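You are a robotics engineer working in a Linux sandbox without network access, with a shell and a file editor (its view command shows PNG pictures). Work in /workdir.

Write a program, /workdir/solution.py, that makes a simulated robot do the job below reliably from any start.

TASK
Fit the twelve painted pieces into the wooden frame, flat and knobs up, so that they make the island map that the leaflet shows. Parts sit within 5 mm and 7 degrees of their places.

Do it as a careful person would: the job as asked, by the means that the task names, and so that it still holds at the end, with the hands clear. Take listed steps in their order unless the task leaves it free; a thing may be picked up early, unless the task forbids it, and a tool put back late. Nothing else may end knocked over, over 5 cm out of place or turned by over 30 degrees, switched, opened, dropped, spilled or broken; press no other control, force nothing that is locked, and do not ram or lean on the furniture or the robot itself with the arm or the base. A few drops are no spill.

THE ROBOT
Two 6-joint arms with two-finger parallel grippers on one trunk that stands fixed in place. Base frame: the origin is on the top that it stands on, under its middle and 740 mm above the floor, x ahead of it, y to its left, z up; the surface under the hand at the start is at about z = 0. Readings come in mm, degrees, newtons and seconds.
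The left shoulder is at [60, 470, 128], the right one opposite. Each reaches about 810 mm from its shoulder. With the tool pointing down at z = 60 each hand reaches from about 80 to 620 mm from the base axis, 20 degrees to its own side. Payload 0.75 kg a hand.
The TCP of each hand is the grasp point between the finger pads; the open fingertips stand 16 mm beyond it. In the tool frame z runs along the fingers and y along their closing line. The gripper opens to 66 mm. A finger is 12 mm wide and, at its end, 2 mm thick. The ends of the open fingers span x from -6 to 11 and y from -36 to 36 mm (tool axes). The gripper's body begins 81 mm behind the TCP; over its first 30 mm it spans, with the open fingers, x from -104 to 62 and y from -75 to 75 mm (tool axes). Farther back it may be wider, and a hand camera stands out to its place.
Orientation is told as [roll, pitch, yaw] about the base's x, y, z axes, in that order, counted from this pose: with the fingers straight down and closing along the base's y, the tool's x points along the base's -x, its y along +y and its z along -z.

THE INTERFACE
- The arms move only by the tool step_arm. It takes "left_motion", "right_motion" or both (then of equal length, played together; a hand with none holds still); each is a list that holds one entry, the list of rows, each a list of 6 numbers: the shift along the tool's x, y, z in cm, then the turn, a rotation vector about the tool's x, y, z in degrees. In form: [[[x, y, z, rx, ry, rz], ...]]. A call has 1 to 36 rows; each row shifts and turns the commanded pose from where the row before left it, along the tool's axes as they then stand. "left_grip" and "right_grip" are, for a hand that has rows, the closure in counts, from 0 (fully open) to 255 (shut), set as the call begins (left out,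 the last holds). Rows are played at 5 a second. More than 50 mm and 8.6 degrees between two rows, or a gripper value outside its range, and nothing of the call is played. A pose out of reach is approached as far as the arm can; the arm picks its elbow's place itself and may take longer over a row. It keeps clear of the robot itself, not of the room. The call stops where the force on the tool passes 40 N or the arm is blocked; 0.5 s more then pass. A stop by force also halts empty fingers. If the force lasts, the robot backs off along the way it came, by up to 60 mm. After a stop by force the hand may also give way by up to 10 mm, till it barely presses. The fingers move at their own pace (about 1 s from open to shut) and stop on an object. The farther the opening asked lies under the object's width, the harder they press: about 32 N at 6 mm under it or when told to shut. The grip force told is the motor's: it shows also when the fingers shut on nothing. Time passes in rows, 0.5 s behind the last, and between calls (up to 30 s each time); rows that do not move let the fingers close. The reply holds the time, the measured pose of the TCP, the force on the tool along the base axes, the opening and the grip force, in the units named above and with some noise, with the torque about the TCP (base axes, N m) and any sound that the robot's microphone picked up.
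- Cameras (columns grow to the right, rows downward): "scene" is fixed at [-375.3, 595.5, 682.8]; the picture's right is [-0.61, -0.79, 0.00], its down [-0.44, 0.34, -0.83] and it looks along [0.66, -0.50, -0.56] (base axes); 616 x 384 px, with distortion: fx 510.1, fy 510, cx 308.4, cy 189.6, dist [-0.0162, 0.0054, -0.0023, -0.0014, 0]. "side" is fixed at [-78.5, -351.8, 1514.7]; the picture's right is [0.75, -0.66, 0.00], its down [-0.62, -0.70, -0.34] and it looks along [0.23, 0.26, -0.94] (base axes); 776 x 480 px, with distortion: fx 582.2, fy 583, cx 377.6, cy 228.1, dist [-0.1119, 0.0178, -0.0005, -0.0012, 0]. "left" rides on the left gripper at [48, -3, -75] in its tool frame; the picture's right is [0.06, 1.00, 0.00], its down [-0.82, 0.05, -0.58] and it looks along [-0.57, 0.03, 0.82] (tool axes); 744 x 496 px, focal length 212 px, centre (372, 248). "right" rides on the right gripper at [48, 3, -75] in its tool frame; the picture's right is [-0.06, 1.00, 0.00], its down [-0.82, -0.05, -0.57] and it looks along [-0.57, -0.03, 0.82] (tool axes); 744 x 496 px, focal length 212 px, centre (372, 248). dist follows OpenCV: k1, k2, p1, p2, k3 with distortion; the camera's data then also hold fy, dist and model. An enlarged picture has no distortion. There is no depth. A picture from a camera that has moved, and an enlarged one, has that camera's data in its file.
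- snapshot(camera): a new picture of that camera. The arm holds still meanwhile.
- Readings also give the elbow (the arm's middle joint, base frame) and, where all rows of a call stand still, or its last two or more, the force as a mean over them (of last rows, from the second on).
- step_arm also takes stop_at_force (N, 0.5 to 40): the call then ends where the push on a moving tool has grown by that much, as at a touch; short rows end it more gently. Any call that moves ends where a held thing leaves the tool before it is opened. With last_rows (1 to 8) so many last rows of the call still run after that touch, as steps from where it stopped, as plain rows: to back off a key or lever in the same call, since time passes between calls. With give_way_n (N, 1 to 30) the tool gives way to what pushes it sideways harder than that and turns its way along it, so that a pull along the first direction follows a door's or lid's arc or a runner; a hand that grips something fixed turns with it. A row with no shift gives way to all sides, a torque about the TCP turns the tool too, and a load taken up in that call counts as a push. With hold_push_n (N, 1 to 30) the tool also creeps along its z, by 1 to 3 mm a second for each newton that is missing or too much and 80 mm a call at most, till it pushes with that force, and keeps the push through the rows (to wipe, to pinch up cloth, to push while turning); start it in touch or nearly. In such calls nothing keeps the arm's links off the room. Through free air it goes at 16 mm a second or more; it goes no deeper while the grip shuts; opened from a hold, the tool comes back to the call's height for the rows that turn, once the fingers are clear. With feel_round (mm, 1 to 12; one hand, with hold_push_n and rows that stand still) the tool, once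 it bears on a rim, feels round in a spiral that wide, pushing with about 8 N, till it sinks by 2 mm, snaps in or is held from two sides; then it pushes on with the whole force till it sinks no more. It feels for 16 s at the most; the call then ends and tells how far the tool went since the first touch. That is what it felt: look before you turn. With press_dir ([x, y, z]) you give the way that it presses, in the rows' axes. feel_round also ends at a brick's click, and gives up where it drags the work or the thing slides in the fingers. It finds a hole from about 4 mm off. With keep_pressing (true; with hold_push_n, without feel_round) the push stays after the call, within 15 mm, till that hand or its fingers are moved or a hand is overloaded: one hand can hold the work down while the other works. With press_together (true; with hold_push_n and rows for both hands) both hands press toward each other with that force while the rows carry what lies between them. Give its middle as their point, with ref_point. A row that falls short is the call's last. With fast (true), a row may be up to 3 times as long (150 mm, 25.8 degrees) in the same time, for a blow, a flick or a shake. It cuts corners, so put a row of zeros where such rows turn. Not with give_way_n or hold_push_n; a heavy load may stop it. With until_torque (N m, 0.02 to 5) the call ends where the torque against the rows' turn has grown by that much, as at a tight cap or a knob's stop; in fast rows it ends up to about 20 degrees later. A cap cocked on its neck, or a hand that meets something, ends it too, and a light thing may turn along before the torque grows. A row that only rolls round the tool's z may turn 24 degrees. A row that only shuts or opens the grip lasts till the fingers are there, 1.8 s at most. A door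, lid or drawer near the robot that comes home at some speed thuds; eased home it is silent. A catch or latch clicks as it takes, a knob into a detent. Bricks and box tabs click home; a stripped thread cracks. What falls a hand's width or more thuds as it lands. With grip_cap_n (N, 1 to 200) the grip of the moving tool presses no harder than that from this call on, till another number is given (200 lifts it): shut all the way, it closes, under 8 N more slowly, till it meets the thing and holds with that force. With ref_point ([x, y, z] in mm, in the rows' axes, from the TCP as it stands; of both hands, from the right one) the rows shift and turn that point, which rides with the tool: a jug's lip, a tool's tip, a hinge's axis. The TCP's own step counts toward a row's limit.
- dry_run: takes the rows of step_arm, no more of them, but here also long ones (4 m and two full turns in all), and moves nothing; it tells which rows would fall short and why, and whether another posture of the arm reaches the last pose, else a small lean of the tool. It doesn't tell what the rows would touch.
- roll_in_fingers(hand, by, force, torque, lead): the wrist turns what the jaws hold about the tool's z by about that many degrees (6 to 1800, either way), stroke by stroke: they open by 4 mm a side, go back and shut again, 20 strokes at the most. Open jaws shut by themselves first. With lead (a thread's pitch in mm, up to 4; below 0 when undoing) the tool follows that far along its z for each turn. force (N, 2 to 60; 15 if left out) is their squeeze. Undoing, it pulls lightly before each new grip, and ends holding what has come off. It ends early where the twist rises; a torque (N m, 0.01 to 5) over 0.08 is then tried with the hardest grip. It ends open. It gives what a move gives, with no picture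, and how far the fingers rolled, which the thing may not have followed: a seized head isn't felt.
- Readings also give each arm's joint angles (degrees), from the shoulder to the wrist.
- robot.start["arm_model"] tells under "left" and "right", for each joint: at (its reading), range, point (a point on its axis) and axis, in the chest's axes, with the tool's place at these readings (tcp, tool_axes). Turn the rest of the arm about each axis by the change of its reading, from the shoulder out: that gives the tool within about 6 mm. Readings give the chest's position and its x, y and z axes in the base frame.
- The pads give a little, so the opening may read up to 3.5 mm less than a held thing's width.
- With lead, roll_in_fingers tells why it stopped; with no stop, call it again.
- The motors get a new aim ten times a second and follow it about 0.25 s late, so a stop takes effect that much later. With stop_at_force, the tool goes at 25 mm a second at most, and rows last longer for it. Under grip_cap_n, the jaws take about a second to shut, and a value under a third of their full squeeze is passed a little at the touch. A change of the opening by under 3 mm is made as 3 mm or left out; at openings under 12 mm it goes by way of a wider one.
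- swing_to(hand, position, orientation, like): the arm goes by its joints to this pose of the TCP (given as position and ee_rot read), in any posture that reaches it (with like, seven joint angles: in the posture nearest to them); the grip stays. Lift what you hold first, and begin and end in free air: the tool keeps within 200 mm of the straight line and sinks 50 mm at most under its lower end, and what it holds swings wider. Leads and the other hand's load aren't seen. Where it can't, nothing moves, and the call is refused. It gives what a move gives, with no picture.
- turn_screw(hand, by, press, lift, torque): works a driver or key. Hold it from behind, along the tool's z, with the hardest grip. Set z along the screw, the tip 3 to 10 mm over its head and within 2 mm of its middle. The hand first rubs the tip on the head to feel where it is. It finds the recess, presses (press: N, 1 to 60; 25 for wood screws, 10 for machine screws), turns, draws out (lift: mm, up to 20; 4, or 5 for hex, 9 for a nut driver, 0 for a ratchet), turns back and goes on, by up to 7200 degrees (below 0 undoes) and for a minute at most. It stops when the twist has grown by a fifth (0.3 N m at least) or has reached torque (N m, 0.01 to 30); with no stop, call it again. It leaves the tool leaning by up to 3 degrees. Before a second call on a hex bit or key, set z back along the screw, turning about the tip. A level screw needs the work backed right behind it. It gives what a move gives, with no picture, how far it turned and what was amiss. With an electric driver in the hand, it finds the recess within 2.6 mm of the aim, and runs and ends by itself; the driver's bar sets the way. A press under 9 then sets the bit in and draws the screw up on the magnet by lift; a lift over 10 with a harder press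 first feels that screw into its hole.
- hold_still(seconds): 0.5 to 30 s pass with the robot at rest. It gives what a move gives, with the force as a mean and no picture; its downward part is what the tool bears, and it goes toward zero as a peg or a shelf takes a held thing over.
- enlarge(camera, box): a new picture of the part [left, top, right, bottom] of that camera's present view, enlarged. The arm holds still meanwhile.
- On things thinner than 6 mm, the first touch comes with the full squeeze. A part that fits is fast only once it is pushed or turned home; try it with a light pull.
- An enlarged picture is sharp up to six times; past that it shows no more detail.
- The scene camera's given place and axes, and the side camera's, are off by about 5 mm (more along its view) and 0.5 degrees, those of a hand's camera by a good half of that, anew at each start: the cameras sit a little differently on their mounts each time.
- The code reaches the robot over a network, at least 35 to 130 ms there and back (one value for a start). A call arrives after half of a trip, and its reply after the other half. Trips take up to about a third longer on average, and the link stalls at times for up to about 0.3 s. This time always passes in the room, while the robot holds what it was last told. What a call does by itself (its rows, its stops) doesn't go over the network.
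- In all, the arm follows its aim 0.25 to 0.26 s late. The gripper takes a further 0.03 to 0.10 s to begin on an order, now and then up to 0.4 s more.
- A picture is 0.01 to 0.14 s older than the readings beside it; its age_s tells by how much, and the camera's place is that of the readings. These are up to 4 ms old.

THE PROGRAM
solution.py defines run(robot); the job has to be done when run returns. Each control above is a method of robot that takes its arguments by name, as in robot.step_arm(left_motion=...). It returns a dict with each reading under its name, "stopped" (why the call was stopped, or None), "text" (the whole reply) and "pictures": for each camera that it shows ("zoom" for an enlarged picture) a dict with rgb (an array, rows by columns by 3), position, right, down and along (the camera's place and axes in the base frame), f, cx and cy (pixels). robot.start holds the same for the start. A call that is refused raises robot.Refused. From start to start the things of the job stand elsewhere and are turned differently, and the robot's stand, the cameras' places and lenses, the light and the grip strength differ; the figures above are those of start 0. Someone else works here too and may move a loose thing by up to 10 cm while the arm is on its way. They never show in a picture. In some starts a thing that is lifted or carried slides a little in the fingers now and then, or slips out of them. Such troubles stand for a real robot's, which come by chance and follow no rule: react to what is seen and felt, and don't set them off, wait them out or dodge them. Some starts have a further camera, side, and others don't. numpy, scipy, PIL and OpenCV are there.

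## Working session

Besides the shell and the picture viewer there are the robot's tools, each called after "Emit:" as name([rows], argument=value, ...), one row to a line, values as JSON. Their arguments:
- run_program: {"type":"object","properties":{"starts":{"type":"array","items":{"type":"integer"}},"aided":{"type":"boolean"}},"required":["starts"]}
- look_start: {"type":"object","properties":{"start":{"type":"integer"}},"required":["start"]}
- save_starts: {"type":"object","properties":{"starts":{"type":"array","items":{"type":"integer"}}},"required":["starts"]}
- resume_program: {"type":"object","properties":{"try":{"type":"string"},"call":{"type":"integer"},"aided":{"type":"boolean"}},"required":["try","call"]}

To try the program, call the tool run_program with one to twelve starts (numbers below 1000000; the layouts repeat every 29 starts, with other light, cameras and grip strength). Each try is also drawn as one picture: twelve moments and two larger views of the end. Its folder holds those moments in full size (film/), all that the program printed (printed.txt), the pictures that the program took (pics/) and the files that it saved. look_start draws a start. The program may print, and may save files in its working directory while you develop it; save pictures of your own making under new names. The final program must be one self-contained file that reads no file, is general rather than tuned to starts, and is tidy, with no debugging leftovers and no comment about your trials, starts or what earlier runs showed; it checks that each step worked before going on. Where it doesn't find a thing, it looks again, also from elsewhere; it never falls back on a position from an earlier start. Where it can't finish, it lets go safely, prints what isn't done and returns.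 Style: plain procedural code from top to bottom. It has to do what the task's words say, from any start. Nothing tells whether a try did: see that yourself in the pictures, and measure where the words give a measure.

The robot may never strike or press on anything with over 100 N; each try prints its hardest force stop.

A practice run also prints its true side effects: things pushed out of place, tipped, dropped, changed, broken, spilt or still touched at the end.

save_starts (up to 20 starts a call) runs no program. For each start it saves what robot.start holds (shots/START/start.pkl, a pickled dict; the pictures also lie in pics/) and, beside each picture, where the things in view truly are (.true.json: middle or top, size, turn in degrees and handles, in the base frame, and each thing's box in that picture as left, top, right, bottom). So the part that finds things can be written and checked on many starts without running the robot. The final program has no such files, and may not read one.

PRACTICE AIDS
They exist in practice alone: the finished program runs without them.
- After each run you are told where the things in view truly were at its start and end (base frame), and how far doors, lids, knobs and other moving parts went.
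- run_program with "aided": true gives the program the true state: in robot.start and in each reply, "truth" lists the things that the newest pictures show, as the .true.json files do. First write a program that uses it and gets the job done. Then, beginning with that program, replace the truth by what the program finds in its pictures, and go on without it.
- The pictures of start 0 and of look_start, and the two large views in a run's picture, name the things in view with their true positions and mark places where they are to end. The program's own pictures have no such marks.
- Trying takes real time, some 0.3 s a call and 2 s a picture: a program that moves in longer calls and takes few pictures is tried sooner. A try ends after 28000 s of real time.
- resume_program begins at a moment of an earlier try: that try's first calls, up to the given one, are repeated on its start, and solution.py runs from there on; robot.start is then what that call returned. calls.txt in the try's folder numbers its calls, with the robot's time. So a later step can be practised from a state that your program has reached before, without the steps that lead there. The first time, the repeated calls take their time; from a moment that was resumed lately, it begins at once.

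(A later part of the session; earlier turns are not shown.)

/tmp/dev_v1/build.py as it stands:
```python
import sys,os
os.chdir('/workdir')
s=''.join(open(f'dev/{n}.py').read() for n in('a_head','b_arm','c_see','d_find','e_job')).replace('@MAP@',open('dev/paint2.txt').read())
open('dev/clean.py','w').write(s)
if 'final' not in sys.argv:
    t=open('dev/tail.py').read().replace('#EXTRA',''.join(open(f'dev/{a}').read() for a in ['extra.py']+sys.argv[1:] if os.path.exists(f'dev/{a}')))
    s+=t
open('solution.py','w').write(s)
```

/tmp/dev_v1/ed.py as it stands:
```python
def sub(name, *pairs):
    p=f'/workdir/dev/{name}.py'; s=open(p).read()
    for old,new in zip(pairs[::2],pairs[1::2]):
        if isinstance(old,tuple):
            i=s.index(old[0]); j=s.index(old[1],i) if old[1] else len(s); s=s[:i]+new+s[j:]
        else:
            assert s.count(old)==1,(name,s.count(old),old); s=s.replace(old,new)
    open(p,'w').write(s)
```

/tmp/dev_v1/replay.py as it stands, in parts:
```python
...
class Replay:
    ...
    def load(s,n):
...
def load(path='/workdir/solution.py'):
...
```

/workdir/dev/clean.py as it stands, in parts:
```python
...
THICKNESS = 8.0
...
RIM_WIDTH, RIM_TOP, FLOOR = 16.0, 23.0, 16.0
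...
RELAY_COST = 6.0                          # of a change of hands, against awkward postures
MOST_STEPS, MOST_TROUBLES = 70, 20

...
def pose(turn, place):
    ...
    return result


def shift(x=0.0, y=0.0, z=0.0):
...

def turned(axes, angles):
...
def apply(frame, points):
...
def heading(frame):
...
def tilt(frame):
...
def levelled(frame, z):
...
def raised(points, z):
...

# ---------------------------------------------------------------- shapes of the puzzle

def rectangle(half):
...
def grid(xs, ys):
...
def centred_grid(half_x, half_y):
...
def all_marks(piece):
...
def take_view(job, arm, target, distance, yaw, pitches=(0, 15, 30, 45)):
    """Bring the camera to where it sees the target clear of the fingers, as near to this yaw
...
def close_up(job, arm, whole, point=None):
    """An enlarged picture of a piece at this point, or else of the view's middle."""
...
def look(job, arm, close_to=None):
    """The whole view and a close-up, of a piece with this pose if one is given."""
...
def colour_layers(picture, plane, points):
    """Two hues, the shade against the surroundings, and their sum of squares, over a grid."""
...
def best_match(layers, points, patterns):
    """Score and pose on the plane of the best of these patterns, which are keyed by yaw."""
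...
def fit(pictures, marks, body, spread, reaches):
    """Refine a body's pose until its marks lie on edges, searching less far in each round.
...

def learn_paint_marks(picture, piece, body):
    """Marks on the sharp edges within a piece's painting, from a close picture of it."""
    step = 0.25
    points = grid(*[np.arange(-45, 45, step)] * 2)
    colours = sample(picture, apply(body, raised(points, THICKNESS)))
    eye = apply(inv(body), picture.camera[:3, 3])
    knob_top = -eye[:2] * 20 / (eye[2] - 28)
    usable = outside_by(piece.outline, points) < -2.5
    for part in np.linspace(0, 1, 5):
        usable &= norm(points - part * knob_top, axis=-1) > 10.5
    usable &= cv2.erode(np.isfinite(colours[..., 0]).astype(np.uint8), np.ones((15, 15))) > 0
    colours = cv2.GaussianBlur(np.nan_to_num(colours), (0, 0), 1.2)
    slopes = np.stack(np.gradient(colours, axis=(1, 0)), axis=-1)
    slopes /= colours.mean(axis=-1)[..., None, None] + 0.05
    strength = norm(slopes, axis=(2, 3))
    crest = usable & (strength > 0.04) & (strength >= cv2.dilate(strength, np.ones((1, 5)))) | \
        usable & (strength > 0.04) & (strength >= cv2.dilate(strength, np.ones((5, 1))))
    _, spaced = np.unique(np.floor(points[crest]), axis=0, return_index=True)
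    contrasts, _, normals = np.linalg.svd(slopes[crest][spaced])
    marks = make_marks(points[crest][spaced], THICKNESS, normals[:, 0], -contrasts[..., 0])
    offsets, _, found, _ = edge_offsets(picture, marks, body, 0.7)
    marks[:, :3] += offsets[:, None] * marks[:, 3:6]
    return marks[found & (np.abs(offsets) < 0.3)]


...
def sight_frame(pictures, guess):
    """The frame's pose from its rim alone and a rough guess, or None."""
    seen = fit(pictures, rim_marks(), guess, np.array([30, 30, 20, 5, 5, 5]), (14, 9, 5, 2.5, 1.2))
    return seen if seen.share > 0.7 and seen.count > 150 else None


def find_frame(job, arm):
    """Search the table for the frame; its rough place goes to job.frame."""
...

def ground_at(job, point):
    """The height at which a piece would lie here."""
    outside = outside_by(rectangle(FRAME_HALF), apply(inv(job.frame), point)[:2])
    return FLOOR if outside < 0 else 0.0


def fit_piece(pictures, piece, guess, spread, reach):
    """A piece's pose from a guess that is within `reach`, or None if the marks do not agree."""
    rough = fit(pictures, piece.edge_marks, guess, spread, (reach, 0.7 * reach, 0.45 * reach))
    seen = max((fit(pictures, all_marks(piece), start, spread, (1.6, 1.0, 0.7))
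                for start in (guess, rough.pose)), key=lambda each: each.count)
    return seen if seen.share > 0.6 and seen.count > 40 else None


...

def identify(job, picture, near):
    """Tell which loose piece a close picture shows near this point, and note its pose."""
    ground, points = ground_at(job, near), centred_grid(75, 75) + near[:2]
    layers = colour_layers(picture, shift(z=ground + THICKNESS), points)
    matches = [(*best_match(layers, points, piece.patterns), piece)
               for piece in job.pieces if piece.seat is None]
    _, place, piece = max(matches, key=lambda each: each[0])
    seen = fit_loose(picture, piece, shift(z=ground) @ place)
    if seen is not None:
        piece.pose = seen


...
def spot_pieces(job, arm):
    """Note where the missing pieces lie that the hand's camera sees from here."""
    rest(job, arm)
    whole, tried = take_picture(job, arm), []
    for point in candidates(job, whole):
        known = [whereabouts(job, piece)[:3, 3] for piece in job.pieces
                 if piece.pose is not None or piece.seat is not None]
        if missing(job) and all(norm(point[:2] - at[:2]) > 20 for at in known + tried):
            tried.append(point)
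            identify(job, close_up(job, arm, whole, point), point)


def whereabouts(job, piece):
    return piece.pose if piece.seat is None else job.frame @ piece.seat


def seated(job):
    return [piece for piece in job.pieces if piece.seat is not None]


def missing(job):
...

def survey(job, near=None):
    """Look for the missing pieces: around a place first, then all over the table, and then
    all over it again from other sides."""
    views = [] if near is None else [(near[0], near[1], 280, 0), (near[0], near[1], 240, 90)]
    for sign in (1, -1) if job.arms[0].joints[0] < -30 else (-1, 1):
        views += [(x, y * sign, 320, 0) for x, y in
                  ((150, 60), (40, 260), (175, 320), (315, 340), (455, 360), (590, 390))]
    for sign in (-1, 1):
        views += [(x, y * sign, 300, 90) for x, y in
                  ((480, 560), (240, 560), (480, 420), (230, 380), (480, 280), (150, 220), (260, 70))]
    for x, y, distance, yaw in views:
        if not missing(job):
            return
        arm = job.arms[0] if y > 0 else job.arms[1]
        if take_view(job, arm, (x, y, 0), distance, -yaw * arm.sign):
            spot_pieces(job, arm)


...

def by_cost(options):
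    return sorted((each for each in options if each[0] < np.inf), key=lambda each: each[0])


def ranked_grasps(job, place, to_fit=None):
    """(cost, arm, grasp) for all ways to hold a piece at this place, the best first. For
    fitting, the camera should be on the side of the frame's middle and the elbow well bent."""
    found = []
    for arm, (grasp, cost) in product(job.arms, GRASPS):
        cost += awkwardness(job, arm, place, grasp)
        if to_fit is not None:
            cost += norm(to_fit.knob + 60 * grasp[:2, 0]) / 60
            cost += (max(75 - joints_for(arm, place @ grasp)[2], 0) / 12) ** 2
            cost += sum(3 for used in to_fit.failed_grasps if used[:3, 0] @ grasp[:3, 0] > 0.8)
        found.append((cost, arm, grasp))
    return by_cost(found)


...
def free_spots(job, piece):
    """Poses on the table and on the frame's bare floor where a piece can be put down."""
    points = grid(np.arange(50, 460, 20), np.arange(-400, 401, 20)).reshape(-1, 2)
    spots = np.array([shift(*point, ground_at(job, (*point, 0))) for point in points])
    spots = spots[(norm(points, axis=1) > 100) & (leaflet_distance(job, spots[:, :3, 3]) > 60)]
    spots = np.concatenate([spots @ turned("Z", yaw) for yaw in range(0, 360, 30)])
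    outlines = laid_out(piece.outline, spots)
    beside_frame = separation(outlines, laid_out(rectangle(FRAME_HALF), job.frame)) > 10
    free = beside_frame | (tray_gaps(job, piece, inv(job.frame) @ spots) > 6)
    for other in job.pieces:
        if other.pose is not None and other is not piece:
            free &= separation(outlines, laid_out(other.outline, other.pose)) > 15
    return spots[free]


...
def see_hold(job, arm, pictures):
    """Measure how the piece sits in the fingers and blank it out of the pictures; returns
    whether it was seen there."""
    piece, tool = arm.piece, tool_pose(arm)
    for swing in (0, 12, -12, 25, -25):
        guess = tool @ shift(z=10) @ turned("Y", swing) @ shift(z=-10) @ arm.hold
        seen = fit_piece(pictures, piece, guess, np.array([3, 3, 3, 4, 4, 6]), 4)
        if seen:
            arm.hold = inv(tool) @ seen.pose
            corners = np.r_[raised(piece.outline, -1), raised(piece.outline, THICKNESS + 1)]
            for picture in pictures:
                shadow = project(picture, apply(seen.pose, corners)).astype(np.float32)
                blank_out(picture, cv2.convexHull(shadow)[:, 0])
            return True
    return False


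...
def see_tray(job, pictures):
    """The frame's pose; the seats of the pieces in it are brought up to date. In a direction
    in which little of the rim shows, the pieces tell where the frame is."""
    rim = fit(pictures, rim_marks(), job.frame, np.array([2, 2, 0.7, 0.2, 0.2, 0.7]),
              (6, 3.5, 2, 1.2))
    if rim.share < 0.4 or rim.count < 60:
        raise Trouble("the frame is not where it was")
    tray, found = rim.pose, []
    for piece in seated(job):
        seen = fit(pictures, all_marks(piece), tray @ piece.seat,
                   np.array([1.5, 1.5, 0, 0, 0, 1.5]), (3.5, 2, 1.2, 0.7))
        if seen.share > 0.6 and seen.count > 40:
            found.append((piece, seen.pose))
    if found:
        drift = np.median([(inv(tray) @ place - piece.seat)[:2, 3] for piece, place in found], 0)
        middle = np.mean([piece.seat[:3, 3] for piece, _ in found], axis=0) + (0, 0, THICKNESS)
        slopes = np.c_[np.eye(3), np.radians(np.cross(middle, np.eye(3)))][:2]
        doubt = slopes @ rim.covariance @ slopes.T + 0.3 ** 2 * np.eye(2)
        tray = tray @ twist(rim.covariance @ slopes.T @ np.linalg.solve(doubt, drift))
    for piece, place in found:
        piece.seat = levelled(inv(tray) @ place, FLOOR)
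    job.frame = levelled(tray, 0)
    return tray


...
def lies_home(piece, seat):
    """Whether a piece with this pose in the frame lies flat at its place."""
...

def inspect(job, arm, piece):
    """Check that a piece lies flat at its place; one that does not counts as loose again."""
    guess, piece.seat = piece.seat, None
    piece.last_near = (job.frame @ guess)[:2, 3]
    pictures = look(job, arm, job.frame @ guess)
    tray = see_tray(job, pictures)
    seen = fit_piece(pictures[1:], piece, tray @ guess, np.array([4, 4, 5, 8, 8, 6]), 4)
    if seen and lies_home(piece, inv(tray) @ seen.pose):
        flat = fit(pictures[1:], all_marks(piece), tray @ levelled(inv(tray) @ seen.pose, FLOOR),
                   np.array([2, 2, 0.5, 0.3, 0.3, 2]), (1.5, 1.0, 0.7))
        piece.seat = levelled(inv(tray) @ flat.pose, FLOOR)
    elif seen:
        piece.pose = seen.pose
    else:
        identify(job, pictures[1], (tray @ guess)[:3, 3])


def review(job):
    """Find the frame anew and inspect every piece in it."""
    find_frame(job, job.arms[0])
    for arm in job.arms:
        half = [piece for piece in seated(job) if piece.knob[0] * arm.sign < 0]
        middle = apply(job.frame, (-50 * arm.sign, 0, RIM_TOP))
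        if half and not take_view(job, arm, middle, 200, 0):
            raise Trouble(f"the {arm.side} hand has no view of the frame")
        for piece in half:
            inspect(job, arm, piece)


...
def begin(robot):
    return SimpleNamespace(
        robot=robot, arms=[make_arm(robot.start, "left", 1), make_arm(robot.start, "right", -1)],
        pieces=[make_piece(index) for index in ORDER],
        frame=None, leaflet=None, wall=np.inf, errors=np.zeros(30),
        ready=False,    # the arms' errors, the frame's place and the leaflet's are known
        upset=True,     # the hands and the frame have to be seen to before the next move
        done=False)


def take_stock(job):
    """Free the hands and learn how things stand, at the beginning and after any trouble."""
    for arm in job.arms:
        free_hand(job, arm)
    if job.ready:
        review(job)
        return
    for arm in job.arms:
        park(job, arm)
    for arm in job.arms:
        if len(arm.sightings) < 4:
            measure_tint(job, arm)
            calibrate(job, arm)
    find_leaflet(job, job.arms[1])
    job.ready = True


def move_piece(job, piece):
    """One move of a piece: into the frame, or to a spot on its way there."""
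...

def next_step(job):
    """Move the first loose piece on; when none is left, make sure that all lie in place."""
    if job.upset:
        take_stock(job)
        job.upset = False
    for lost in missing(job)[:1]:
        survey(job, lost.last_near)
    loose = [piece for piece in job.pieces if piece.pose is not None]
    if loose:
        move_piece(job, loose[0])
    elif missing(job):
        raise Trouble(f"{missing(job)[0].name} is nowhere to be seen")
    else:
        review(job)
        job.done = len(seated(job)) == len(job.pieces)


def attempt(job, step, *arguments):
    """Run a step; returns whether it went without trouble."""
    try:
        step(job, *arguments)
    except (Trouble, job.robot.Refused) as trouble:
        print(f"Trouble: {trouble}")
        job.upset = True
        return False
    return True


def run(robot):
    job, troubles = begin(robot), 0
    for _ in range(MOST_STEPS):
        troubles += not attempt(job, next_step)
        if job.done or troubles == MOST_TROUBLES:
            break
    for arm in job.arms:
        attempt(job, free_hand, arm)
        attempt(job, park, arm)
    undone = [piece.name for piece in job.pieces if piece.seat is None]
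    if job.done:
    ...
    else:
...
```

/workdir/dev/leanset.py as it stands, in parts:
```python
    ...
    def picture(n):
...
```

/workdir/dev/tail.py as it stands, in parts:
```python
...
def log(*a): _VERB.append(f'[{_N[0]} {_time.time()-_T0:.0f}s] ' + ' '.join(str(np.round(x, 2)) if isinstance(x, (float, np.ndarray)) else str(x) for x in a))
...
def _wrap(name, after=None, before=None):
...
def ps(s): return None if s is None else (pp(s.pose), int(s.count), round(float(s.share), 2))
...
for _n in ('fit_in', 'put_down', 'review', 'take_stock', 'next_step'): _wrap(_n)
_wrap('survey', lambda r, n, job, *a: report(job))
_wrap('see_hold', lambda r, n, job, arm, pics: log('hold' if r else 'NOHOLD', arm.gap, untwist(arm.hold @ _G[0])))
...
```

```bash
cd /workdir && cat > /tmp/e6.py <<'EOF'
import sys;sys.path.insert(0,'/workdir/dev')
from ed import sub
sub('a_head','MOST_STEPS, MOST_TROUBLES = 70, 20','MOST_STEPS, MOST_TROUBLES, MOST_VAIN_SURVEYS = 70, 20, 4',
'''# ---------------------------------------------------------------- shapes of the puzzle
''','''def by_cost(options):
    return sorted((each for each in options if each[0] < np.inf), key=lambda each: each[0])


# ---------------------------------------------------------------- shapes of the puzzle
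''')
sub('d_find',
('def fit_piece(','def identify'),
'''def fit_piece(pictures, piece, guesses, spread, reach):
    """The best fit of a piece from some guesses, one of which should be within `reach`."""
    starts = list(guesses)
    for guess, marks in product(guesses, (piece.edge_marks, all_marks(piece))):
        starts.append(fit(pictures, marks, guess, spread, reach * np.array([1, 0.7, 0.45])).pose)
    return max((fit(pictures, all_marks(piece), start, spread, (1.6, 1.0, 0.7))
                for start in starts), key=lambda each: each.count)


def fit_loose(picture, piece, guess):
    """The pose of a piece that lies about, level with the guess if the picture allows it."""
    seen = fit_piece([picture], piece, [guess], np.array([8, 8, 1.5, 0.5, 0.5, 10]), 6)
    if not agrees(seen, 0.88):
        leaning = fit_piece([picture], piece, [guess], LEANING_SPREAD, 6)
        if agrees(leaning, max(0.8, seen.share + 0.05)):
            if tilt(leaning.pose) > 4.5 or not agrees(seen, 0.76):
                seen = leaning
    return seen.pose if agrees(seen, 0.76) else None


def fit_fallen(picture, piece, middles):
    """The best fit of a piece that may lean any way, with its top near one of these points."""
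    points, matches = centred_grid(75, 75), []
    for middle, lean in product(middles, LEANS):
        plane = shift(*middle) @ lean
        score, place = best_match(colour_layers(picture, plane, points), points, piece.patterns)
        matches.append((-score, plane @ place @ shift(z=-THICKNESS)))
    guesses = [guess for _, guess in by_cost(matches)[:5]]
    return fit_piece([picture], piece, guesses, LEANING_SPREAD, 6)


''',
'''def ground_at(job, point):''','''LEANS = [turned("ZXZ", (way, lean, -way))
         for lean, step in ((0, 360), (20, 60), (38, 36)) for way in range(0, 360, step)]
LEANING_SPREAD = np.array([8, 8, 14, 15, 15, 10])


def ground_at(job, point):''',
'def seated(job):','''def loose(job):
    return [piece for piece in job.pieces if piece.pose is not None]


def seated(job):''',
'''        known = [whereabouts(job, piece)[:3, 3] for piece in job.pieces
                 if piece.pose is not None or piece.seat is not None]
''','''        known = [piece.pose[:3, 3] for piece in loose(job)]
        known += [apply(job.frame, piece.seat[:3, 3]) for piece in seated(job)]
''',
('def whereabouts','def loose'),'',
'''    """Note where the missing pieces lie that the hand's camera sees from here."""''','''    """Note where the missing pieces lie that the camera sees from here; returns its picture."""''',
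'''            identify(job, close_up(job, arm, whole, point), point)
''','''            identify(job, close_up(job, arm, whole, point), point)
    return whole
''',
('def survey(','    for sign in (1, -1) if'),
'''def search_near(job, piece):
    """Look from several sides where a piece was lost: it may have been moved, or have fallen
    and lean on something."""
    x, y = piece.last_near
    around = raised(grid(*[(-45, 0, 45)] * 2).reshape(-1, 2) + (x, y), FLOOR + 2 * THICKNESS)
    for yaw, arm in product((0, 100, -100), job.arms):
        if piece.pose is not None or y * arm.sign < -60:
            continue
        if take_view(job, arm, (x, y, 0), 270, -yaw * arm.sign):
            whole = spot_pieces(job, arm)
            if piece.pose is None:
                top = apply(fit_fallen(whole, piece, around).pose, (0, 0, THICKNESS))
                seen = fit_fallen(close_up(job, arm, whole, top), piece, [top])
                piece.pose = seen.pose if agrees(seen, 0.76) else None


def survey(job):
    """Look for the missing pieces all over the table, and then again from other sides."""
    views = []
''',
'return seen if seen.share > 0.7 and seen.count > 150 else None','return seen if agrees(seen, 0.7, 150) else None')
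sub('c_see','def learn_paint_marks','''def agrees(seen, share, count=40):
    """Whether a fit has this share of the marks in sight on edges, and enough of them."""
    return seen.share > share and seen.count > count


def learn_paint_marks''')
sub('e_job',
('def by_cost','def ranked_grasps'),'',
'''        seen = fit_piece(pictures, piece, guess, np.array([3, 3, 3, 4, 4, 6]), 4)
        if seen:''','''        seen = fit_piece(pictures, piece, [guess], np.array([3, 3, 3, 4, 4, 6]), 4)
        if agrees(seen, 0.6):''',
'if rim.share < 0.4 or rim.count < 60:','if not agrees(rim, 0.4, 60):',
'if seen.share > 0.6 and seen.count > 40:','if agrees(seen, 0.6):',
('def inspect','def review'),
'''def inspect(job, arm, piece):
    """Check that a piece lies flat at its place; one that does not counts as loose again."""
    guess, piece.seat = piece.seat, None
    piece.last_near = (job.frame @ guess)[:2, 3]
    pictures = look(job, arm, job.frame @ guess)
    tray = see_tray(job, pictures)
    seen = fit_piece(pictures[1:], piece, [tray @ guess], np.array([4, 4, 5, 8, 8, 6]), 4)
    if not agrees(seen, 0.6):
        return
    if lies_home(piece, inv(tray) @ seen.pose):
        flat = fit(pictures[1:], all_marks(piece), tray @ levelled(inv(tray) @ seen.pose, FLOOR),
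                   np.array([2, 2, 0.5, 0.3, 0.3, 2]), (1.5, 1.0, 0.7))
        piece.seat = levelled(inv(tray) @ flat.pose, FLOOR)
    else:
        piece.pose = seen.pose


''',
'''    """Find the frame anew and inspect every piece in it."""
    find_frame(job, job.arms[0])
''','''    """Inspect every piece in the frame."""
''',
'''    for other in job.pieces:
        if other.pose is not None and other is not piece:
''','''    for other in loose(job):
        if other is not piece:
''',
'''    if job.ready:
        review(job)
        return
''','''    if job.ready:
        find_frame(job, job.arms[0])
        return
''',
('def next_step','def attempt'),
'''def next_step(job):
    """Move the first loose piece on; when none is left, make sure that all lie in place."""
    if job.upset:
        take_stock(job)
    for piece in missing(job):
        if piece.last_near is not None:
            search_near(job, piece)
    if missing(job) and (job.vain_surveys < 2 or not loose(job)):
        survey(job)
        job.vain_surveys += bool(missing(job))
    if job.upset and not any(ground_at(job, piece.pose[:3, 3]) for piece in loose(job)) \\
            and not missing(job):
        review(job)
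    job.upset = False
    if loose(job):
        move_piece(job, loose(job)[0])
    elif not missing(job):
        review(job)
        job.done = len(seated(job)) == len(job.pieces)


''',
'        done=False)','        vain_surveys=0, done=False)',
'if job.done or troubles == MOST_TROUBLES:','if job.done or troubles == MOST_TROUBLES or job.vain_surveys == MOST_VAIN_SURVEYS:')
sub('tail',"_wrap('survey',","_wrap('fit_fallen', lambda r, n, pic, piece, m: log('fit_fallen', piece.index, len(m), ps(r)))\n_wrap('survey',")
EOF
python3 /tmp/e6.py; grep -n "def next_step" -A24 dev/e_job.py | head -5 >/dev/null; python3 dev/build.py; python3 - <<'EOF'
import sys;sys.path.insert(0,'/workdir/dev')
from replay import *
m=load('/workdir/dev/clean.py');print([round(m.tilt(l)) for l in m.LEANS],[round(m.heading(l)) for l in m.LEANS])
EOF
```

```text
[0, 20, 20, 20, 20, 20, 20, 38, 38, 38, 38, 38, 38, 38, 38, 38, 38] [0, 0, 0, 0, 0, 0, 0, 0, 0, 0, 0, 0, 0, 0, 0, 0, 0]
```

```bash
cd /workdir && wc -l dev/*.py solution.py && cat dev/a_head.py
```

```text
   304 dev/a_head.py
    21 dev/an2.py
    14 dev/an4.py
    22 dev/an5.py
    13 dev/an6.py
   314 dev/b_arm.py
    47 dev/ba1.py
    58 dev/ba2.py
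    31 dev/ba3.py
    17 dev/brief.py
     8 dev/build.py
   153 dev/c_see.py
  1505 dev/clean.py
    24 dev/cmap.py
    16 dev/col.py
   259 dev/d_find.py
    19 dev/drop.py
   422 dev/e_job.py
     8 dev/ed.py
    41 dev/exp1.py
    20 dev/exp2.py
    60 dev/fr1.py
    25 dev/geo.py
    25 dev/joints.py
    35 dev/leaf.py
    26 dev/leanset.py
    16 dev/lf2.py
    70 dev/lib0.py
     9 dev/loose.py
    16 dev/mont.py
    18 dev/mosaic.py
    14 dev/ov.py
    27 dev/ovl.py
     8 dev/pics.py
    27 dev/plans.py
    30 dev/replay.py
    23 dev/show.py
    14 dev/slides.py
    16 dev/stats.py
    73 dev/tail.py
    20 dev/tips.py
     9 dev/trays.py
    22 dev/truth.py
    40 dev/vis0.py
    36 dev/voro.py
  1578 solution.py
  5553 total
"""Fit the twelve pieces of the island map into their wooden frame.

The hand cameras find the frame, the leaflet and the pieces. Each piece is taken by its knob,
measured in the fingers, lowered into its gap and slid against its neighbours, row by row as
the leaflet shows.

Lengths are in mm, angles in degrees, and poses are 4 x 4 matrices. The frame's axes run along
the map (x to its right, y to its top) from the middle of its underside. A piece has the same
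axes, from the point of its underside below the knob.
"""
from itertools import islice, product
from types import SimpleNamespace

import cv2
import numpy as np
from numpy.linalg import inv, norm
from scipy.ndimage import gaussian_filter1d
from scipy.optimize import least_squares
from scipy.spatial.transform import Rotation

# The leaflet's map, one letter to CELL mm, and each letter's colour as log(R/G) and log(B/G)
# against the table top.
CELL = 3.0
MAP = """
@MAP@
""".split()
PAINT = {
    "~": (-0.56, 0.34), "-": (-0.35, 0.22), "o": (-0.57, 0.54),    # sea, shallows, lake
    ".": (0.04, -0.24), ",": (-0.20, -0.65), "=": (0.13, -0.62),   # sand, grass, field
    "^": (-0.53, -0.24), "A": (0.11, 0.04), "*": (-0.05, 0.13),    # forest, rock, white
    "r": (0.86, -0.28), "p": (0.36, 0.59),                         # red, purple
}
# The map is cut midway between these points, one to a piece: far row first, left to right.
SEEDS = np.array([
    (-84.16, 58.04), (-32.93, 46.94), (21.02, 62.95), (79.98, 51.95),
    (-88.15, 1.97), (-28.92, -5.98), (36.00, 12.99), (88.06, -8.95),
    (-74.14, -55.05), (-17.94, -62.09), (30.97, -40.10), (82.03, -63.09),
])
# The pieces go in row by row. Each is slid a little off its exact place, towards the rim and
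# those before it, which leaves the play in the frame to the ones that follow.
ORDER = (0, 1, 2, 3, 4, 5, 6, 7, 8, 9, 11, 10)
PACKING = np.array([
    (-0.9, 0.9), (-1.2, 0.9), (-1.6, 0.9), (0.9, 0.9),
    (-0.9, 1.4), (0.1, 1.9), (-0.8, 2.2), (0.9, 1.8),
    (-0.9, -0.9), (0.3, -0.9), (-0.6, -0.9), (0.9, -0.9),
])
MAP_HALF = np.array([108.0, 81.0])
WOOD_INSET, PAINT_INSET = 0.42, 0.75      # of a piece's body and of its paint from the cut
THICKNESS = 8.0
FRAME_HALF = np.array([124.5, 97.5])
RIM_WIDTH, RIM_TOP, FLOOR = 16.0, 23.0, 16.0
WALL_BEHIND_FRAME = 390.0
LEAFLET_HALF_WIDTH, LEAFLET_HEIGHT, LEAFLET_LEAN = 210.0, 265.0, 30.0
LEAFLET_MAPS = ((133.5, 69.0, 0.49, 0.49), (-5.0, 77.0, 0.49, 0.42))   # middle and scale

SHOULDER = np.array([60.0, 470.0, 128.0])
UPPER_ARM, FOREARM, HAND = 305.9, 300.0, 200.0
REACH = 596.0
# Joints: azimuth, upper arm's rise, elbow's bend, forearm's roll, wrist's pitch, tool's spin.
JOINT_RANGE = np.array([(-165, 11, 0, -100, 12, -168), (165, 175, 160, 100, 122, 168)])
# How far a joint's command has to lead it against the arm's weight and against its friction:
# a fixed part, and a part for each mm that the tool is out from the shoulder.
SAG = np.array([(0, -0.1, -0.55, 0, 0, 0), (0, 0.0023, 0, 0, 0, 0)])
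FRICTION = np.array([(0.2, 0.05, 0.35, 0.15, 0.15, 0.2), (0, 0.0014, 0, 0, 0, 0)])
FINGERTIP = np.array([8.0, 33.7, 16.0])   # the open finger's corner that its camera sees
HAND_BOXES = (
    ((-22, 22), (-75, 75), (-111, -81)),    # rail
    ((-18, 18), (-50, 50), (-81, -60)),     # roots of the fingers
    ((22, 64), (-14, 14), (-95, -68)),      # camera
    ((-104, -22), (-28, 28), (-111, -81)),  # bracket
    ((-130, -50), (-28, 28), (-155, -105)),
    ((-40, 35), (-35, 35), (-200, -111)),   # wrist
)
WIDE, AJAR, SHUT = 0, 125, 255            # grip counts
MARGIN = 10.0                             # kept between the arm and anything tall
CARRY_HEIGHT = 60.0                       # of a carried piece's underside
HOVER, ENTRY, DIP = 13.0, 7.5, 3.5        # of a piece over the floor: above, at and in its gap
RELAY_COST = 6.0                          # of a change of hands, against awkward postures
MOST_STEPS, MOST_TROUBLES, MOST_VAIN_SURVEYS = 70, 20, 4


class Trouble(Exception):
    """A step did not work out as it should."""


# ---------------------------------------------------------------- poses

def pose(turn, place):
    result = np.eye(4)
    result[:3, :3], result[:3, 3] = turn, place
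    return result


def shift(x=0.0, y=0.0, z=0.0):
    return pose(np.eye(3), (x, y, z))


def turned(axes, angles):
    return pose(Rotation.from_euler(axes, angles, degrees=True).as_matrix(), 0)


def planar(x, y, yaw, z=0.0):
    return shift(x, y, z) @ turned("Z", yaw)


def twist(change):
    """The pose that a shift and a rotation vector make."""
    return pose(Rotation.from_rotvec(change[3:], degrees=True).as_matrix(), change[:3])


def untwist(frame):
    return np.r_[frame[:3, 3], Rotation.from_matrix(frame[:3, :3]).as_rotvec(degrees=True)]


def apply(frame, points):
    return np.asarray(points) @ frame[:3, :3].T + frame[:3, 3]


def heading(frame):
    return np.degrees(np.arctan2(frame[1, 0] - frame[0, 1], frame[0, 0] + frame[1, 1]))


def tilt(frame):
    return np.degrees(np.arccos(min(1.0, frame[2, 2])))


def levelled(frame, z):
    return planar(frame[0, 3], frame[1, 3], heading(frame), z)


def downward(yaw, pitch=0.0):
    """The tool pointing down; a positive pitch swings the fingers away from the camera's side."""
    return turned("ZY", (yaw, 180 - pitch))


def raised(points, z):
    return np.concatenate([points, np.full(points.shape[:-1] + (1,), z)], axis=-1)


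def by_cost(options):
    return sorted((each for each in options if each[0] < np.inf), key=lambda each: each[0])


# ---------------------------------------------------------------- shapes of the puzzle

def rectangle(half):
    return np.array([(-1, -1), (1, -1), (1, 1), (-1, 1)]) * half


def cut_normal(index, other):
    across = SEEDS[other] - SEEDS[index]
    return across / norm(across)


def cell_outline(index, inset):
    """The corners of one piece on the map, counter-clockwise."""
    corners = rectangle(MAP_HALF - inset)
    for other in set(range(len(SEEDS))) - {index}:
        beyond = (corners - (SEEDS[index] + SEEDS[other]) / 2) @ cut_normal(index, other) + inset
        kept = []
        for a, b, at_a, at_b in zip(corners, np.roll(corners, -1, 0), beyond, np.roll(beyond, -1)):
            if at_a <= 0:
                kept.append(a)
            if at_a * at_b < 0:
                kept.append(a + (b - a) * at_a / (at_a - at_b))
        corners = np.array(kept)
    return corners


def side_normals(corners):
    sides = np.roll(corners, -1, axis=-2) - corners
    return sides[..., ::-1] * (1, -1) / norm(sides, axis=-1, keepdims=True)


def outside_by(corners, points):
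    """How far points lie outside a convex outline; negative inside it."""
    return ((points[..., None, :] - corners) * side_normals(corners)).sum(-1).max(-1)


def separation(first, second):
    """The gap between two convex outlines, negative if they overlap; either may be a stack."""
    def beyond(corners, points):
        offsets = points[..., :, None, :] - corners[..., None, :, :]
        return (offsets * side_normals(corners)[..., None, :, :]).sum(-1).min(-2).max(-1)
    return np.maximum(beyond(first, second), beyond(second, first))


def laid_out(corners, places):
    """An outline as seen from above at a pose, or at each of a stack of poses."""
    return corners @ np.swapaxes(places[..., :2, :2], -1, -2) + places[..., None, :2, 3]


def outline_points(corners, end_gap):
    """Points 1 mm apart along an outline, short of its corners, and their outward normals."""
    points, normals = [], []
    for a, b, normal in zip(corners, np.roll(corners, -1, 0), side_normals(corners)):
        for along in np.arange(end_gap, norm(b - a) - end_gap):
            points.append(a + (b - a) * along / norm(b - a))
            normals.append(normal)
    return np.array(points), np.array(normals)


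def letters_at(points):
    cells = ((points * (1, -1) + MAP_HALF) // CELL).astype(int)
    cells = np.clip(cells, 0, (len(MAP[0]) - 1, len(MAP) - 1))
    return np.array([list(row) for row in MAP])[cells[..., 1], cells[..., 0]]


def paint_at(points):
    letters = letters_at(points)
    colours = np.zeros(letters.shape + (3,))
    for letter, colour in PAINT.items():
        colours[letters == letter, :2] = colour
    return colours


def grid(xs, ys):
    return np.stack(np.meshgrid(xs, ys), axis=-1)


def centred_grid(half_x, half_y):
    return grid(*(CELL * np.arange(-(half // CELL), half // CELL + 1) for half in (half_x, half_y)))


def make_pattern(colours, weights):
    """A kernel whose correlation with colour_layers is 1 less the relative squared error."""
    weights = weights[..., None]
    kernel = np.concatenate([2 * weights * colours, -weights], axis=-1)
    return (kernel / (weights * colours ** 2).sum()).astype(np.float32)


def piece_pattern(knob, outline, yaw):
    points = centred_grid(48, 48) @ turned("Z", yaw)[:2, :2]
    outside = outside_by(outline, points)
    weights = np.select([norm(points, axis=-1) < 9, outside < 0, outside < 6], [0.0, 1.0, 0.5])
    return make_pattern(paint_at(points + knob) * (outside < 0)[..., None], weights)


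def frame_pattern(yaw):
    points = centred_grid(165, 165) @ turned("Z", yaw)[:2, :2]
    outside = outside_by(rectangle(FRAME_HALF), points)
    on_rim = (outside < 0) & (outside > -RIM_WIDTH)
    weights = np.select([outside < -RIM_WIDTH, outside < 0, outside < 20], [0.0, 1.0, 0.6])
    return make_pattern(on_rim[..., None] * np.array([0.25, -0.1, -0.2]), weights)


def leaflet_pattern():
    """The leaflet's lowest 135 mm, where it shows the finished map twice."""
    points = centred_grid(LEAFLET_HALF_WIDTH, 66) + (0, 69)
    colours, weights = np.zeros(points.shape[:2] + (3,)), np.zeros(points.shape[:2])
    for x, y, *scale in LEAFLET_MAPS:
        on_map = (points - (x, y)) / scale
        outside = outside_by(rectangle(MAP_HALF), on_map)
        colours[outside < RIM_WIDTH], weights[outside < RIM_WIDTH] = (0.4, 0.0, -0.2), 1
        colours[outside < 0] = 0.8 * paint_at(on_map[outside < 0]) + (0, 0.08, 0)
    return make_pattern(colours, weights)


def make_marks(points, z, normals, contrasts, skyline=False):
    """Marks are points on a body's level edges, one to a row. The columns hold the point, the
    edge's normal, the mix of colours that falls along the normal, and whether the edge counts
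    only while the wall below it is out of sight."""
    contrasts = np.broadcast_to(contrasts, (len(points), 3))
    contrasts = contrasts / norm(contrasts, axis=1, keepdims=True)
    return np.c_[raised(points, z), raised(normals, 0), contrasts, np.full(len(points), skyline)]


def moved_marks(frame, marks):
    return np.c_[apply(frame, marks[:, :3]), marks[:, 3:6] @ frame[:3, :3].T, marks[:, 6:]]


def rim_marks():
    outer, outward = outline_points(rectangle(FRAME_HALF), 4)
    inner, into_rim = outline_points(rectangle(FRAME_HALF - RIM_WIDTH), 6)
    return make_marks(np.r_[outer, inner], RIM_TOP, np.r_[outward, -into_rim], (0.4, -1, 0), True)


def make_piece(index):
    cut = cell_outline(index, WOOD_INSET)
    moments = cv2.moments(cut.astype(np.float32))
    knob = np.array([moments["m10"], moments["m01"]]) / moments["m00"]
    points, normals = outline_points(cell_outline(index, PAINT_INSET), 2.5)
    letters = letters_at(np.array([points - 1.5 * normals, points + 1.5 * normals]))
    blue, green = (np.isin(letters, list(kinds)).all(axis=0) for kinds in ("~-o", ",^="))
    contrasts = np.where(blue[:, None], (-1, 1, 0), (-1, 2, -1))
    return SimpleNamespace(
        index=index, name=f"piece {index % 4 + 1} of row {index // 4 + 1}",
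        knob=knob, outline=cut - knob, packing=PACKING[index],
        patterns={yaw: piece_pattern(knob, cut - knob, yaw) for yaw in range(0, 360, 8)},
        edge_marks=make_marks(points - knob, THICKNESS, normals, contrasts)[blue | green],
        paint_marks=None,   # edges within the painting, taken from the first close look
        pose=None,          # where it was last seen lying loose
        seat=None,          # its pose in the frame, once it is fitted
        last_near=None,     # where to look for it first when it is lost
        failed_grasps=[],
    )


def all_marks(piece):
    if piece.paint_marks is None:
        return piece.edge_marks
    return np.r_[piece.edge_marks, piece.paint_marks]
```

```bash
cd /workdir && cat dev/b_arm.py
```

```text
# ---------------------------------------------------------------- the arm's geometry

def forward(arm, joints):
    azimuth, rise, bend, roll, pitch, spin = joints
    return (shift(*arm.shoulder) @ turned("ZY", (azimuth, -rise)) @ shift(UPPER_ARM)
            @ turned("Y", bend) @ shift(FOREARM) @ turned("XYX", (roll, pitch, spin))
            @ shift(HAND) @ turned("Y", 90))


def inverse(arm, tool):
    x, y, z = apply(tool, (0, 0, -HAND)) - arm.shoulder
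    cosine = (x * x + y * y + z * z - UPPER_ARM ** 2 - FOREARM ** 2) / (2 * UPPER_ARM * FOREARM)
    bend = np.arccos(np.clip(cosine, -1, 1))
    rise = np.arctan2(z, np.hypot(x, y)) + np.arctan2(
        FOREARM * np.sin(bend), UPPER_ARM + FOREARM * np.cos(bend))
    azimuth, rise, bend = np.degrees([np.arctan2(y, x), rise, bend])
    wrist = turned("ZY", (azimuth, bend - rise)).T @ tool @ turned("Y", -90)
    return np.r_[azimuth, rise, bend, Rotation.from_matrix(wrist[:3, :3]).as_euler("XYX", True)]


def tool_pose(arm, joints=None):
    """Where the tool truly is when the joints read so; by default, now."""
    joints = arm.joints if joints is None else joints
    return shift(*arm.base_error) @ forward(arm, joints + arm.joint_error)


def joints_for(arm, tool):
    return inverse(arm, shift(*-arm.base_error) @ tool) - arm.joint_error


def read_tool(reply, side):
    turn = turned("xyz", reply[side + "_ee_rot"]) @ downward(0)
    return shift(*reply[side + "_position"]) @ turn


def camera_pose(shot):
    axes = np.column_stack([shot["right"], shot["down"], shot["along"]])
    return pose(Rotation.from_matrix(axes).as_matrix(), shot["position"])


def make_arm(start, side, sign):
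    tool, shot = read_tool(start, side), start["pictures"][side]
    arm = SimpleNamespace(
        side=side, sign=sign, shoulder=SHOULDER * (1, sign, 1),
        command=tool, halted=True,               # while halted, the command is only roughly known
        extra_lead=np.zeros(6),                  # what its small moves have shown it needs
        joint_error=np.zeros(6), base_error=np.zeros(3),
        mount=inv(tool) @ camera_pose(shot),     # the camera's pose in the tool's axes
        tint=np.ones(3),                         # the table's colour in this camera
        sightings=[], fingertips=None,           # what its calibration rests on
        piece=None, hold=None,                   # what it holds, and its pose in the tool's axes
    )
    arm.given_mount = arm.mount
    take_reading(arm, start)
    return arm


def box_points(box):
    spans = (np.linspace(low, high, int((high - low) // 30) + 2) for low, high in box)
    return list(product(*spans))


HAND_POINTS = np.concatenate([box_points(box) for box in HAND_BOXES])


def leaflet_distance(job, points):
    x, y, z = apply(inv(job.leaflet), points).T
    lean = np.radians(LEAFLET_LEAN)
    faces = np.array([np.abs(x) - LEAFLET_HALF_WIDTH, z * np.sin(lean) - y * np.cos(lean)])
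    return np.maximum(norm(np.maximum(faces, 0), axis=0), z - LEAFLET_HEIGHT)


def clearance(job, arm, tool):
    """How far the arm keeps from tall things, itself and its limits; MARGIN is enough."""
    joints, wrist = joints_for(arm, tool), apply(tool, (0, 0, -HAND))
    to_limits = min(REACH - norm(wrist - arm.shoulder),
                    np.min([joints - JOINT_RANGE[0], JOINT_RANGE[1] - joints]))
    upper_arm = apply(turned("ZY", (joints[0], -joints[1])), (1, 0, 0))
    hand = apply(tool, HAND_POINTS)
    forearm = np.linspace(wrist, arm.shoulder + UPPER_ARM * upper_arm, 8)
    points = np.vstack([hand, forearm, apply(tool, (0, 0, 20))])
    radii = np.r_[np.zeros(len(hand)), np.full(len(forearm), 45), 38]
    x, y, z = points.T
    near = hand - arm.shoulder
    gaps = [np.hypot(x, y) - np.where(z < 70, 45, 28) - radii,        # the pole
            job.wall - x - radii,
            hand[:, 2] - 35,                                          # knobs on the table
            np.maximum(norm(near[:, :2], axis=1) - 90, near[:, 2] - 10),   # the arm's own base
            np.maximum(norm(near[:, :2], axis=1) - 62, near[:, 2] - 40),
            norm(np.cross(near, upper_arm), axis=1) - 45]
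    if job.leaflet is not None:
        gaps.append(leaflet_distance(job, points) - radii)
    return min(MARGIN + to_limits, *(gap.min() for gap in gaps))


def straight_path(arm, start, end):
    """Poses from start to end along a line; the tool turns the way that its joint allows."""
    ends = []
    for tool in (start, end):
        joints = joints_for(arm, tool)
        yaw = joints[0] - joints[5]
        ends.append(np.r_[tool[:3, 3], untwist(tool @ downward(yaw).T)[3:], yaw])
    change = ends[1] - ends[0]
    count = int(max(norm(change[:3]) / 25, norm(change[3:]) / 6)) + 1
    return [shift(*at[:3]) @ twist(np.r_[0, 0, 0, at[3:6]]) @ downward(at[6])
            for at in np.linspace(*ends, count + 1)[1:]]


def clear_paths(job, arm, start, end):
    """Paths between two poses in free air: straight, or else by way of open ground."""
    margin = min(MARGIN, clearance(job, arm, start), clearance(job, arm, end)) - 3
    height = max(start[2, 3], end[2, 3])
    hubs = [np.array([x, y * arm.sign, height]) for x, y in
            ((200, 150), (260, 260), (340, 380), (460, 420), (140, 230), (300, 60))]
    known = {}

    def leg(a, b):
        key = (a.tobytes(), b.tobytes())
        if key not in known:
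            path = straight_path(arm, a, b)
            clear = all(clearance(job, arm, tool) >= margin for tool in path[:-1])
            known[key] = path if clear else None
        return known[key]

    def length(stops):
        return sum(norm(a[:3, 3] - b[:3, 3]) + 30 for a, b in zip(stops, stops[1:]))

    firsts = [[]] + [[pose(start[:3, :3], hub)] for hub in hubs]
    lasts = [[]] + [[pose(end[:3, :3], hub)] for hub in hubs]
    for stops in sorted(([start, *a, *b, end] for a in firsts for b in lasts), key=length):
        if all(leg(a, b) for a, b in zip(stops, stops[1:])):
            yield [tool for a, b in zip(stops, stops[1:]) for tool in leg(a, b)]


# ---------------------------------------------------------------- moving

def take_reading(arm, reply):
    arm.joints = inverse(arm, read_tool(reply, arm.side))
    arm.gap, arm.posture = reply[arm.side + "_finger_gap"], reply[arm.side + "_joint angles"]


def take_command(job, arm):
    """Command the pose at which the tool stands, so that rows count from a known pose."""
    command = forward(arm, arm.joints)
    angles = Rotation.from_matrix((command @ downward(0).T)[:3, :3]).as_euler("xyz", True)
    usual = np.multiply(arm.posture, (1, 1, 0, 1, 0, 0, 0)) + (0, 0, 0, 0, 0, 90, 0)
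    take_reading(arm, job.robot.swing_to(hand=arm.side, position=command[:3, 3].tolist(),
                                         orientation=angles.tolist(), like=usual.tolist()))
    arm.command, arm.halted = command, False


def rows_through(commands):
    return [(untwist(inv(a) @ b) / (10, 10, 10, 1, 1, 1)).tolist()
            for a, b in zip(commands, commands[1:])]


def play(job, arm, commands, grip=None):
    """Send commanded poses as rows, splitting those that are too long."""
    steps = [arm.command]
    for command in commands:
        start, change = steps[-1], untwist(inv(steps[-1]) @ command)
        count = int(max(norm(change[:3]) / 48, norm(change[3:]) / 8.4)) + 1
        steps += [start @ twist(change * (step + 1) / count) for step in range(count)]
    for first in range(0, len(steps) - 1, 36):
        part = steps[first:first + 37]
        order = {arm.side + "_motion": [rows_through(part)]}
        if grip is not None:
            order[arm.side + "_grip"] = grip
        reply = job.robot.step_arm(**order)
        take_reading(arm, reply)
        arm.command = part[-1]
        if reply["stopped"] or "out of reach" in reply["text"]:
            arm.command, arm.halted = read_tool(reply, arm.side), True
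            raise Trouble(f"the {arm.side} arm fell short ({reply['stopped'] or 'out of reach'})")


def rest(job, arm, grip=None):
    play(job, arm, [arm.command], grip)


def commands_for(arm, path):
    """The poses to command so that the joints follow this path of readings."""
    commands = []
    for joints, ways in zip(path, np.sign(np.diff([arm.joints, *path], axis=0))):
        out = norm(forward(arm, joints)[:2, 3] - arm.shoulder[:2])
        lead = (1, out) @ (SAG + ways * FRICTION) + arm.extra_lead
        commands.append(forward(arm, joints + lead))
    return commands


def follow(job, arm, path, grip=None):
    play(job, arm, commands_for(arm, [joints_for(arm, tool) for tool in path]), grip)


def in_reach(job, arm, path):
    """Whether the robot says that it could follow this path."""
    commands = commands_for(arm, [joints_for(arm, tool) for tool in path])
    some = commands[::-(len(commands) // 36 + 1)][::-1]
    reply = job.robot.dry_run(**{arm.side + "_motion": [rows_through([arm.command, *some])]})
    return "fall short" not in reply["text"]


def route(job, arm, goal, beyond=()):
    """A clear path to the goal that the robot can follow, as well as the poses beyond it."""
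    for path in islice(clear_paths(job, arm, tool_pose(arm), goal), 4):
        if in_reach(job, arm, [*path, *beyond]):
            return path
    return None


def travel(job, arm, goal, grip=None):
    path = route(job, arm, goal)
    if path is None:
        raise Trouble(f"no clear way for the {arm.side} arm")
    follow(job, arm, path, grip)


def move_straight(job, arm, goal, grip=None):
    follow(job, arm, straight_path(arm, tool_pose(arm), goal), grip)


def nudge(job, arm, change):
    """A small move of some joints, which also shows how far their commands have to lead."""
    wanted = arm.joints + change
    play(job, arm, commands_for(arm, [wanted]))
    short = np.clip(wanted - arm.joints, -0.4, 0.4)
    arm.extra_lead = np.clip(arm.extra_lead + 0.5 * short, -0.7, 0.7)


def miss_of(arm, goal, tool):
    """Shift of the fingertips and turn, in base axes, that would take a tool pose to the goal."""
    return np.r_[apply(goal, (0, 0, 20)) - apply(tool, (0, 0, 20)), untwist(goal @ inv(tool))[3:]]


def jacobian(arm):
    tool = tool_pose(arm)
    return np.column_stack([100 * miss_of(arm, tool_pose(arm, arm.joints + step), tool)
                            for step in np.eye(6) / 100])


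def miss_after_sink(arm, goal):
    """What would be left of the miss if the shoulder alone took the tool to the goal's height."""
    miss, slope = miss_of(arm, goal, tool_pose(arm)), jacobian(arm)[:, 1]
    return miss - slope * miss[2] / slope[2]


def lined_up(arm, goal, slack, above):
    miss, height = miss_after_sink(arm, goal), tool_pose(arm)[2, 3] - goal[2, 3]
    return (norm(miss[:2]) < slack and abs(miss[5]) < slack and norm(miss[3:5]) < 0.7 + slack
            and -2 < height - above < 4)


def settle(job, arm, goal, slack, above, tries=25):
    """Bring the tool to where a sink by the shoulder alone, of about `above`, ends within
    `slack` of the goal. Waist, elbow and spin do the fine work, as they stick the least."""
    for _ in range(tries):
        if lined_up(arm, goal, slack, above):
            break
        slopes, miss = jacobian(arm), miss_after_sink(arm, goal)
        height = goal[2, 3] + above - tool_pose(arm)[2, 3]
        change, working, met = np.zeros(6), [0, 1, 2, 5], [0, 1, 2, 5]
        change[working] = np.linalg.solve(slopes[met][:, working], miss[met])
        if norm((miss - slopes @ change)[3:5]) > 0.9:
            change = np.linalg.solve(slopes, miss)
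        change[1] += height / slopes[2, 1]
        effects = np.abs(change) * np.maximum(norm(slopes[:2], axis=0), np.abs(slopes[5]))
        needless = effects < 0.45 * slack
        needless[1] = -3 < change[1] * slopes[2, 1] < 1.2
        nudge(job, arm, np.where(needless, 0, change))


def sink(job, arm, z, slack=0.8):
    """Lower the tool to this height by the shoulder alone; returns how far it stays above."""
    extra_lead = arm.extra_lead
    for _ in range(4):
        above = tool_pose(arm)[2, 3] - z
        if above < slack:
            break
        nudge(job, arm, -np.eye(6)[1] * above / jacobian(arm)[2, 1])
    arm.extra_lead = extra_lead
    return tool_pose(arm)[2, 3] - z


def park(job, arm):
    tool = tool_pose(arm)
    goal = shift(310, 440 * arm.sign, 215) @ downward(-10 * arm.sign)
    if norm(goal[:3, 3] - tool[:3, 3]) > 30:
        travel(job, arm, goal)


def turn_to(job, arm):
    """Give this arm the middle of the table."""
    for other in job.arms:
        if other is not arm:
            park(job, other)


def take_view(job, arm, target, distance, yaw, pitches=(0, 15, 30, 45)):
    """Bring the camera to where it sees the target clear of the fingers, as near to this yaw
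    as there is room for; returns whether it got there."""
    turn_to(job, arm)
    target_in_tool = arm.mount[:3, 3] + distance * np.array([-0.1, 0, 0.995])
    options = sorted(product(range(-180, 180, 15), pitches), key=lambda o: abs(o[0]) + 2.7 * o[1])
    views = (shift(*target) @ downward(yaw + turn, pitch) @ shift(*-target_in_tool)
             for turn, pitch in options)
    roomy = (view for view in views if view[2, 3] > 85 and clearance(job, arm, view) > MARGIN + 8)
    for view in islice(roomy, 4):
        path = route(job, arm, view)
        if path is not None:
            follow(job, arm, path, WIDE)
            return True
    return False
```

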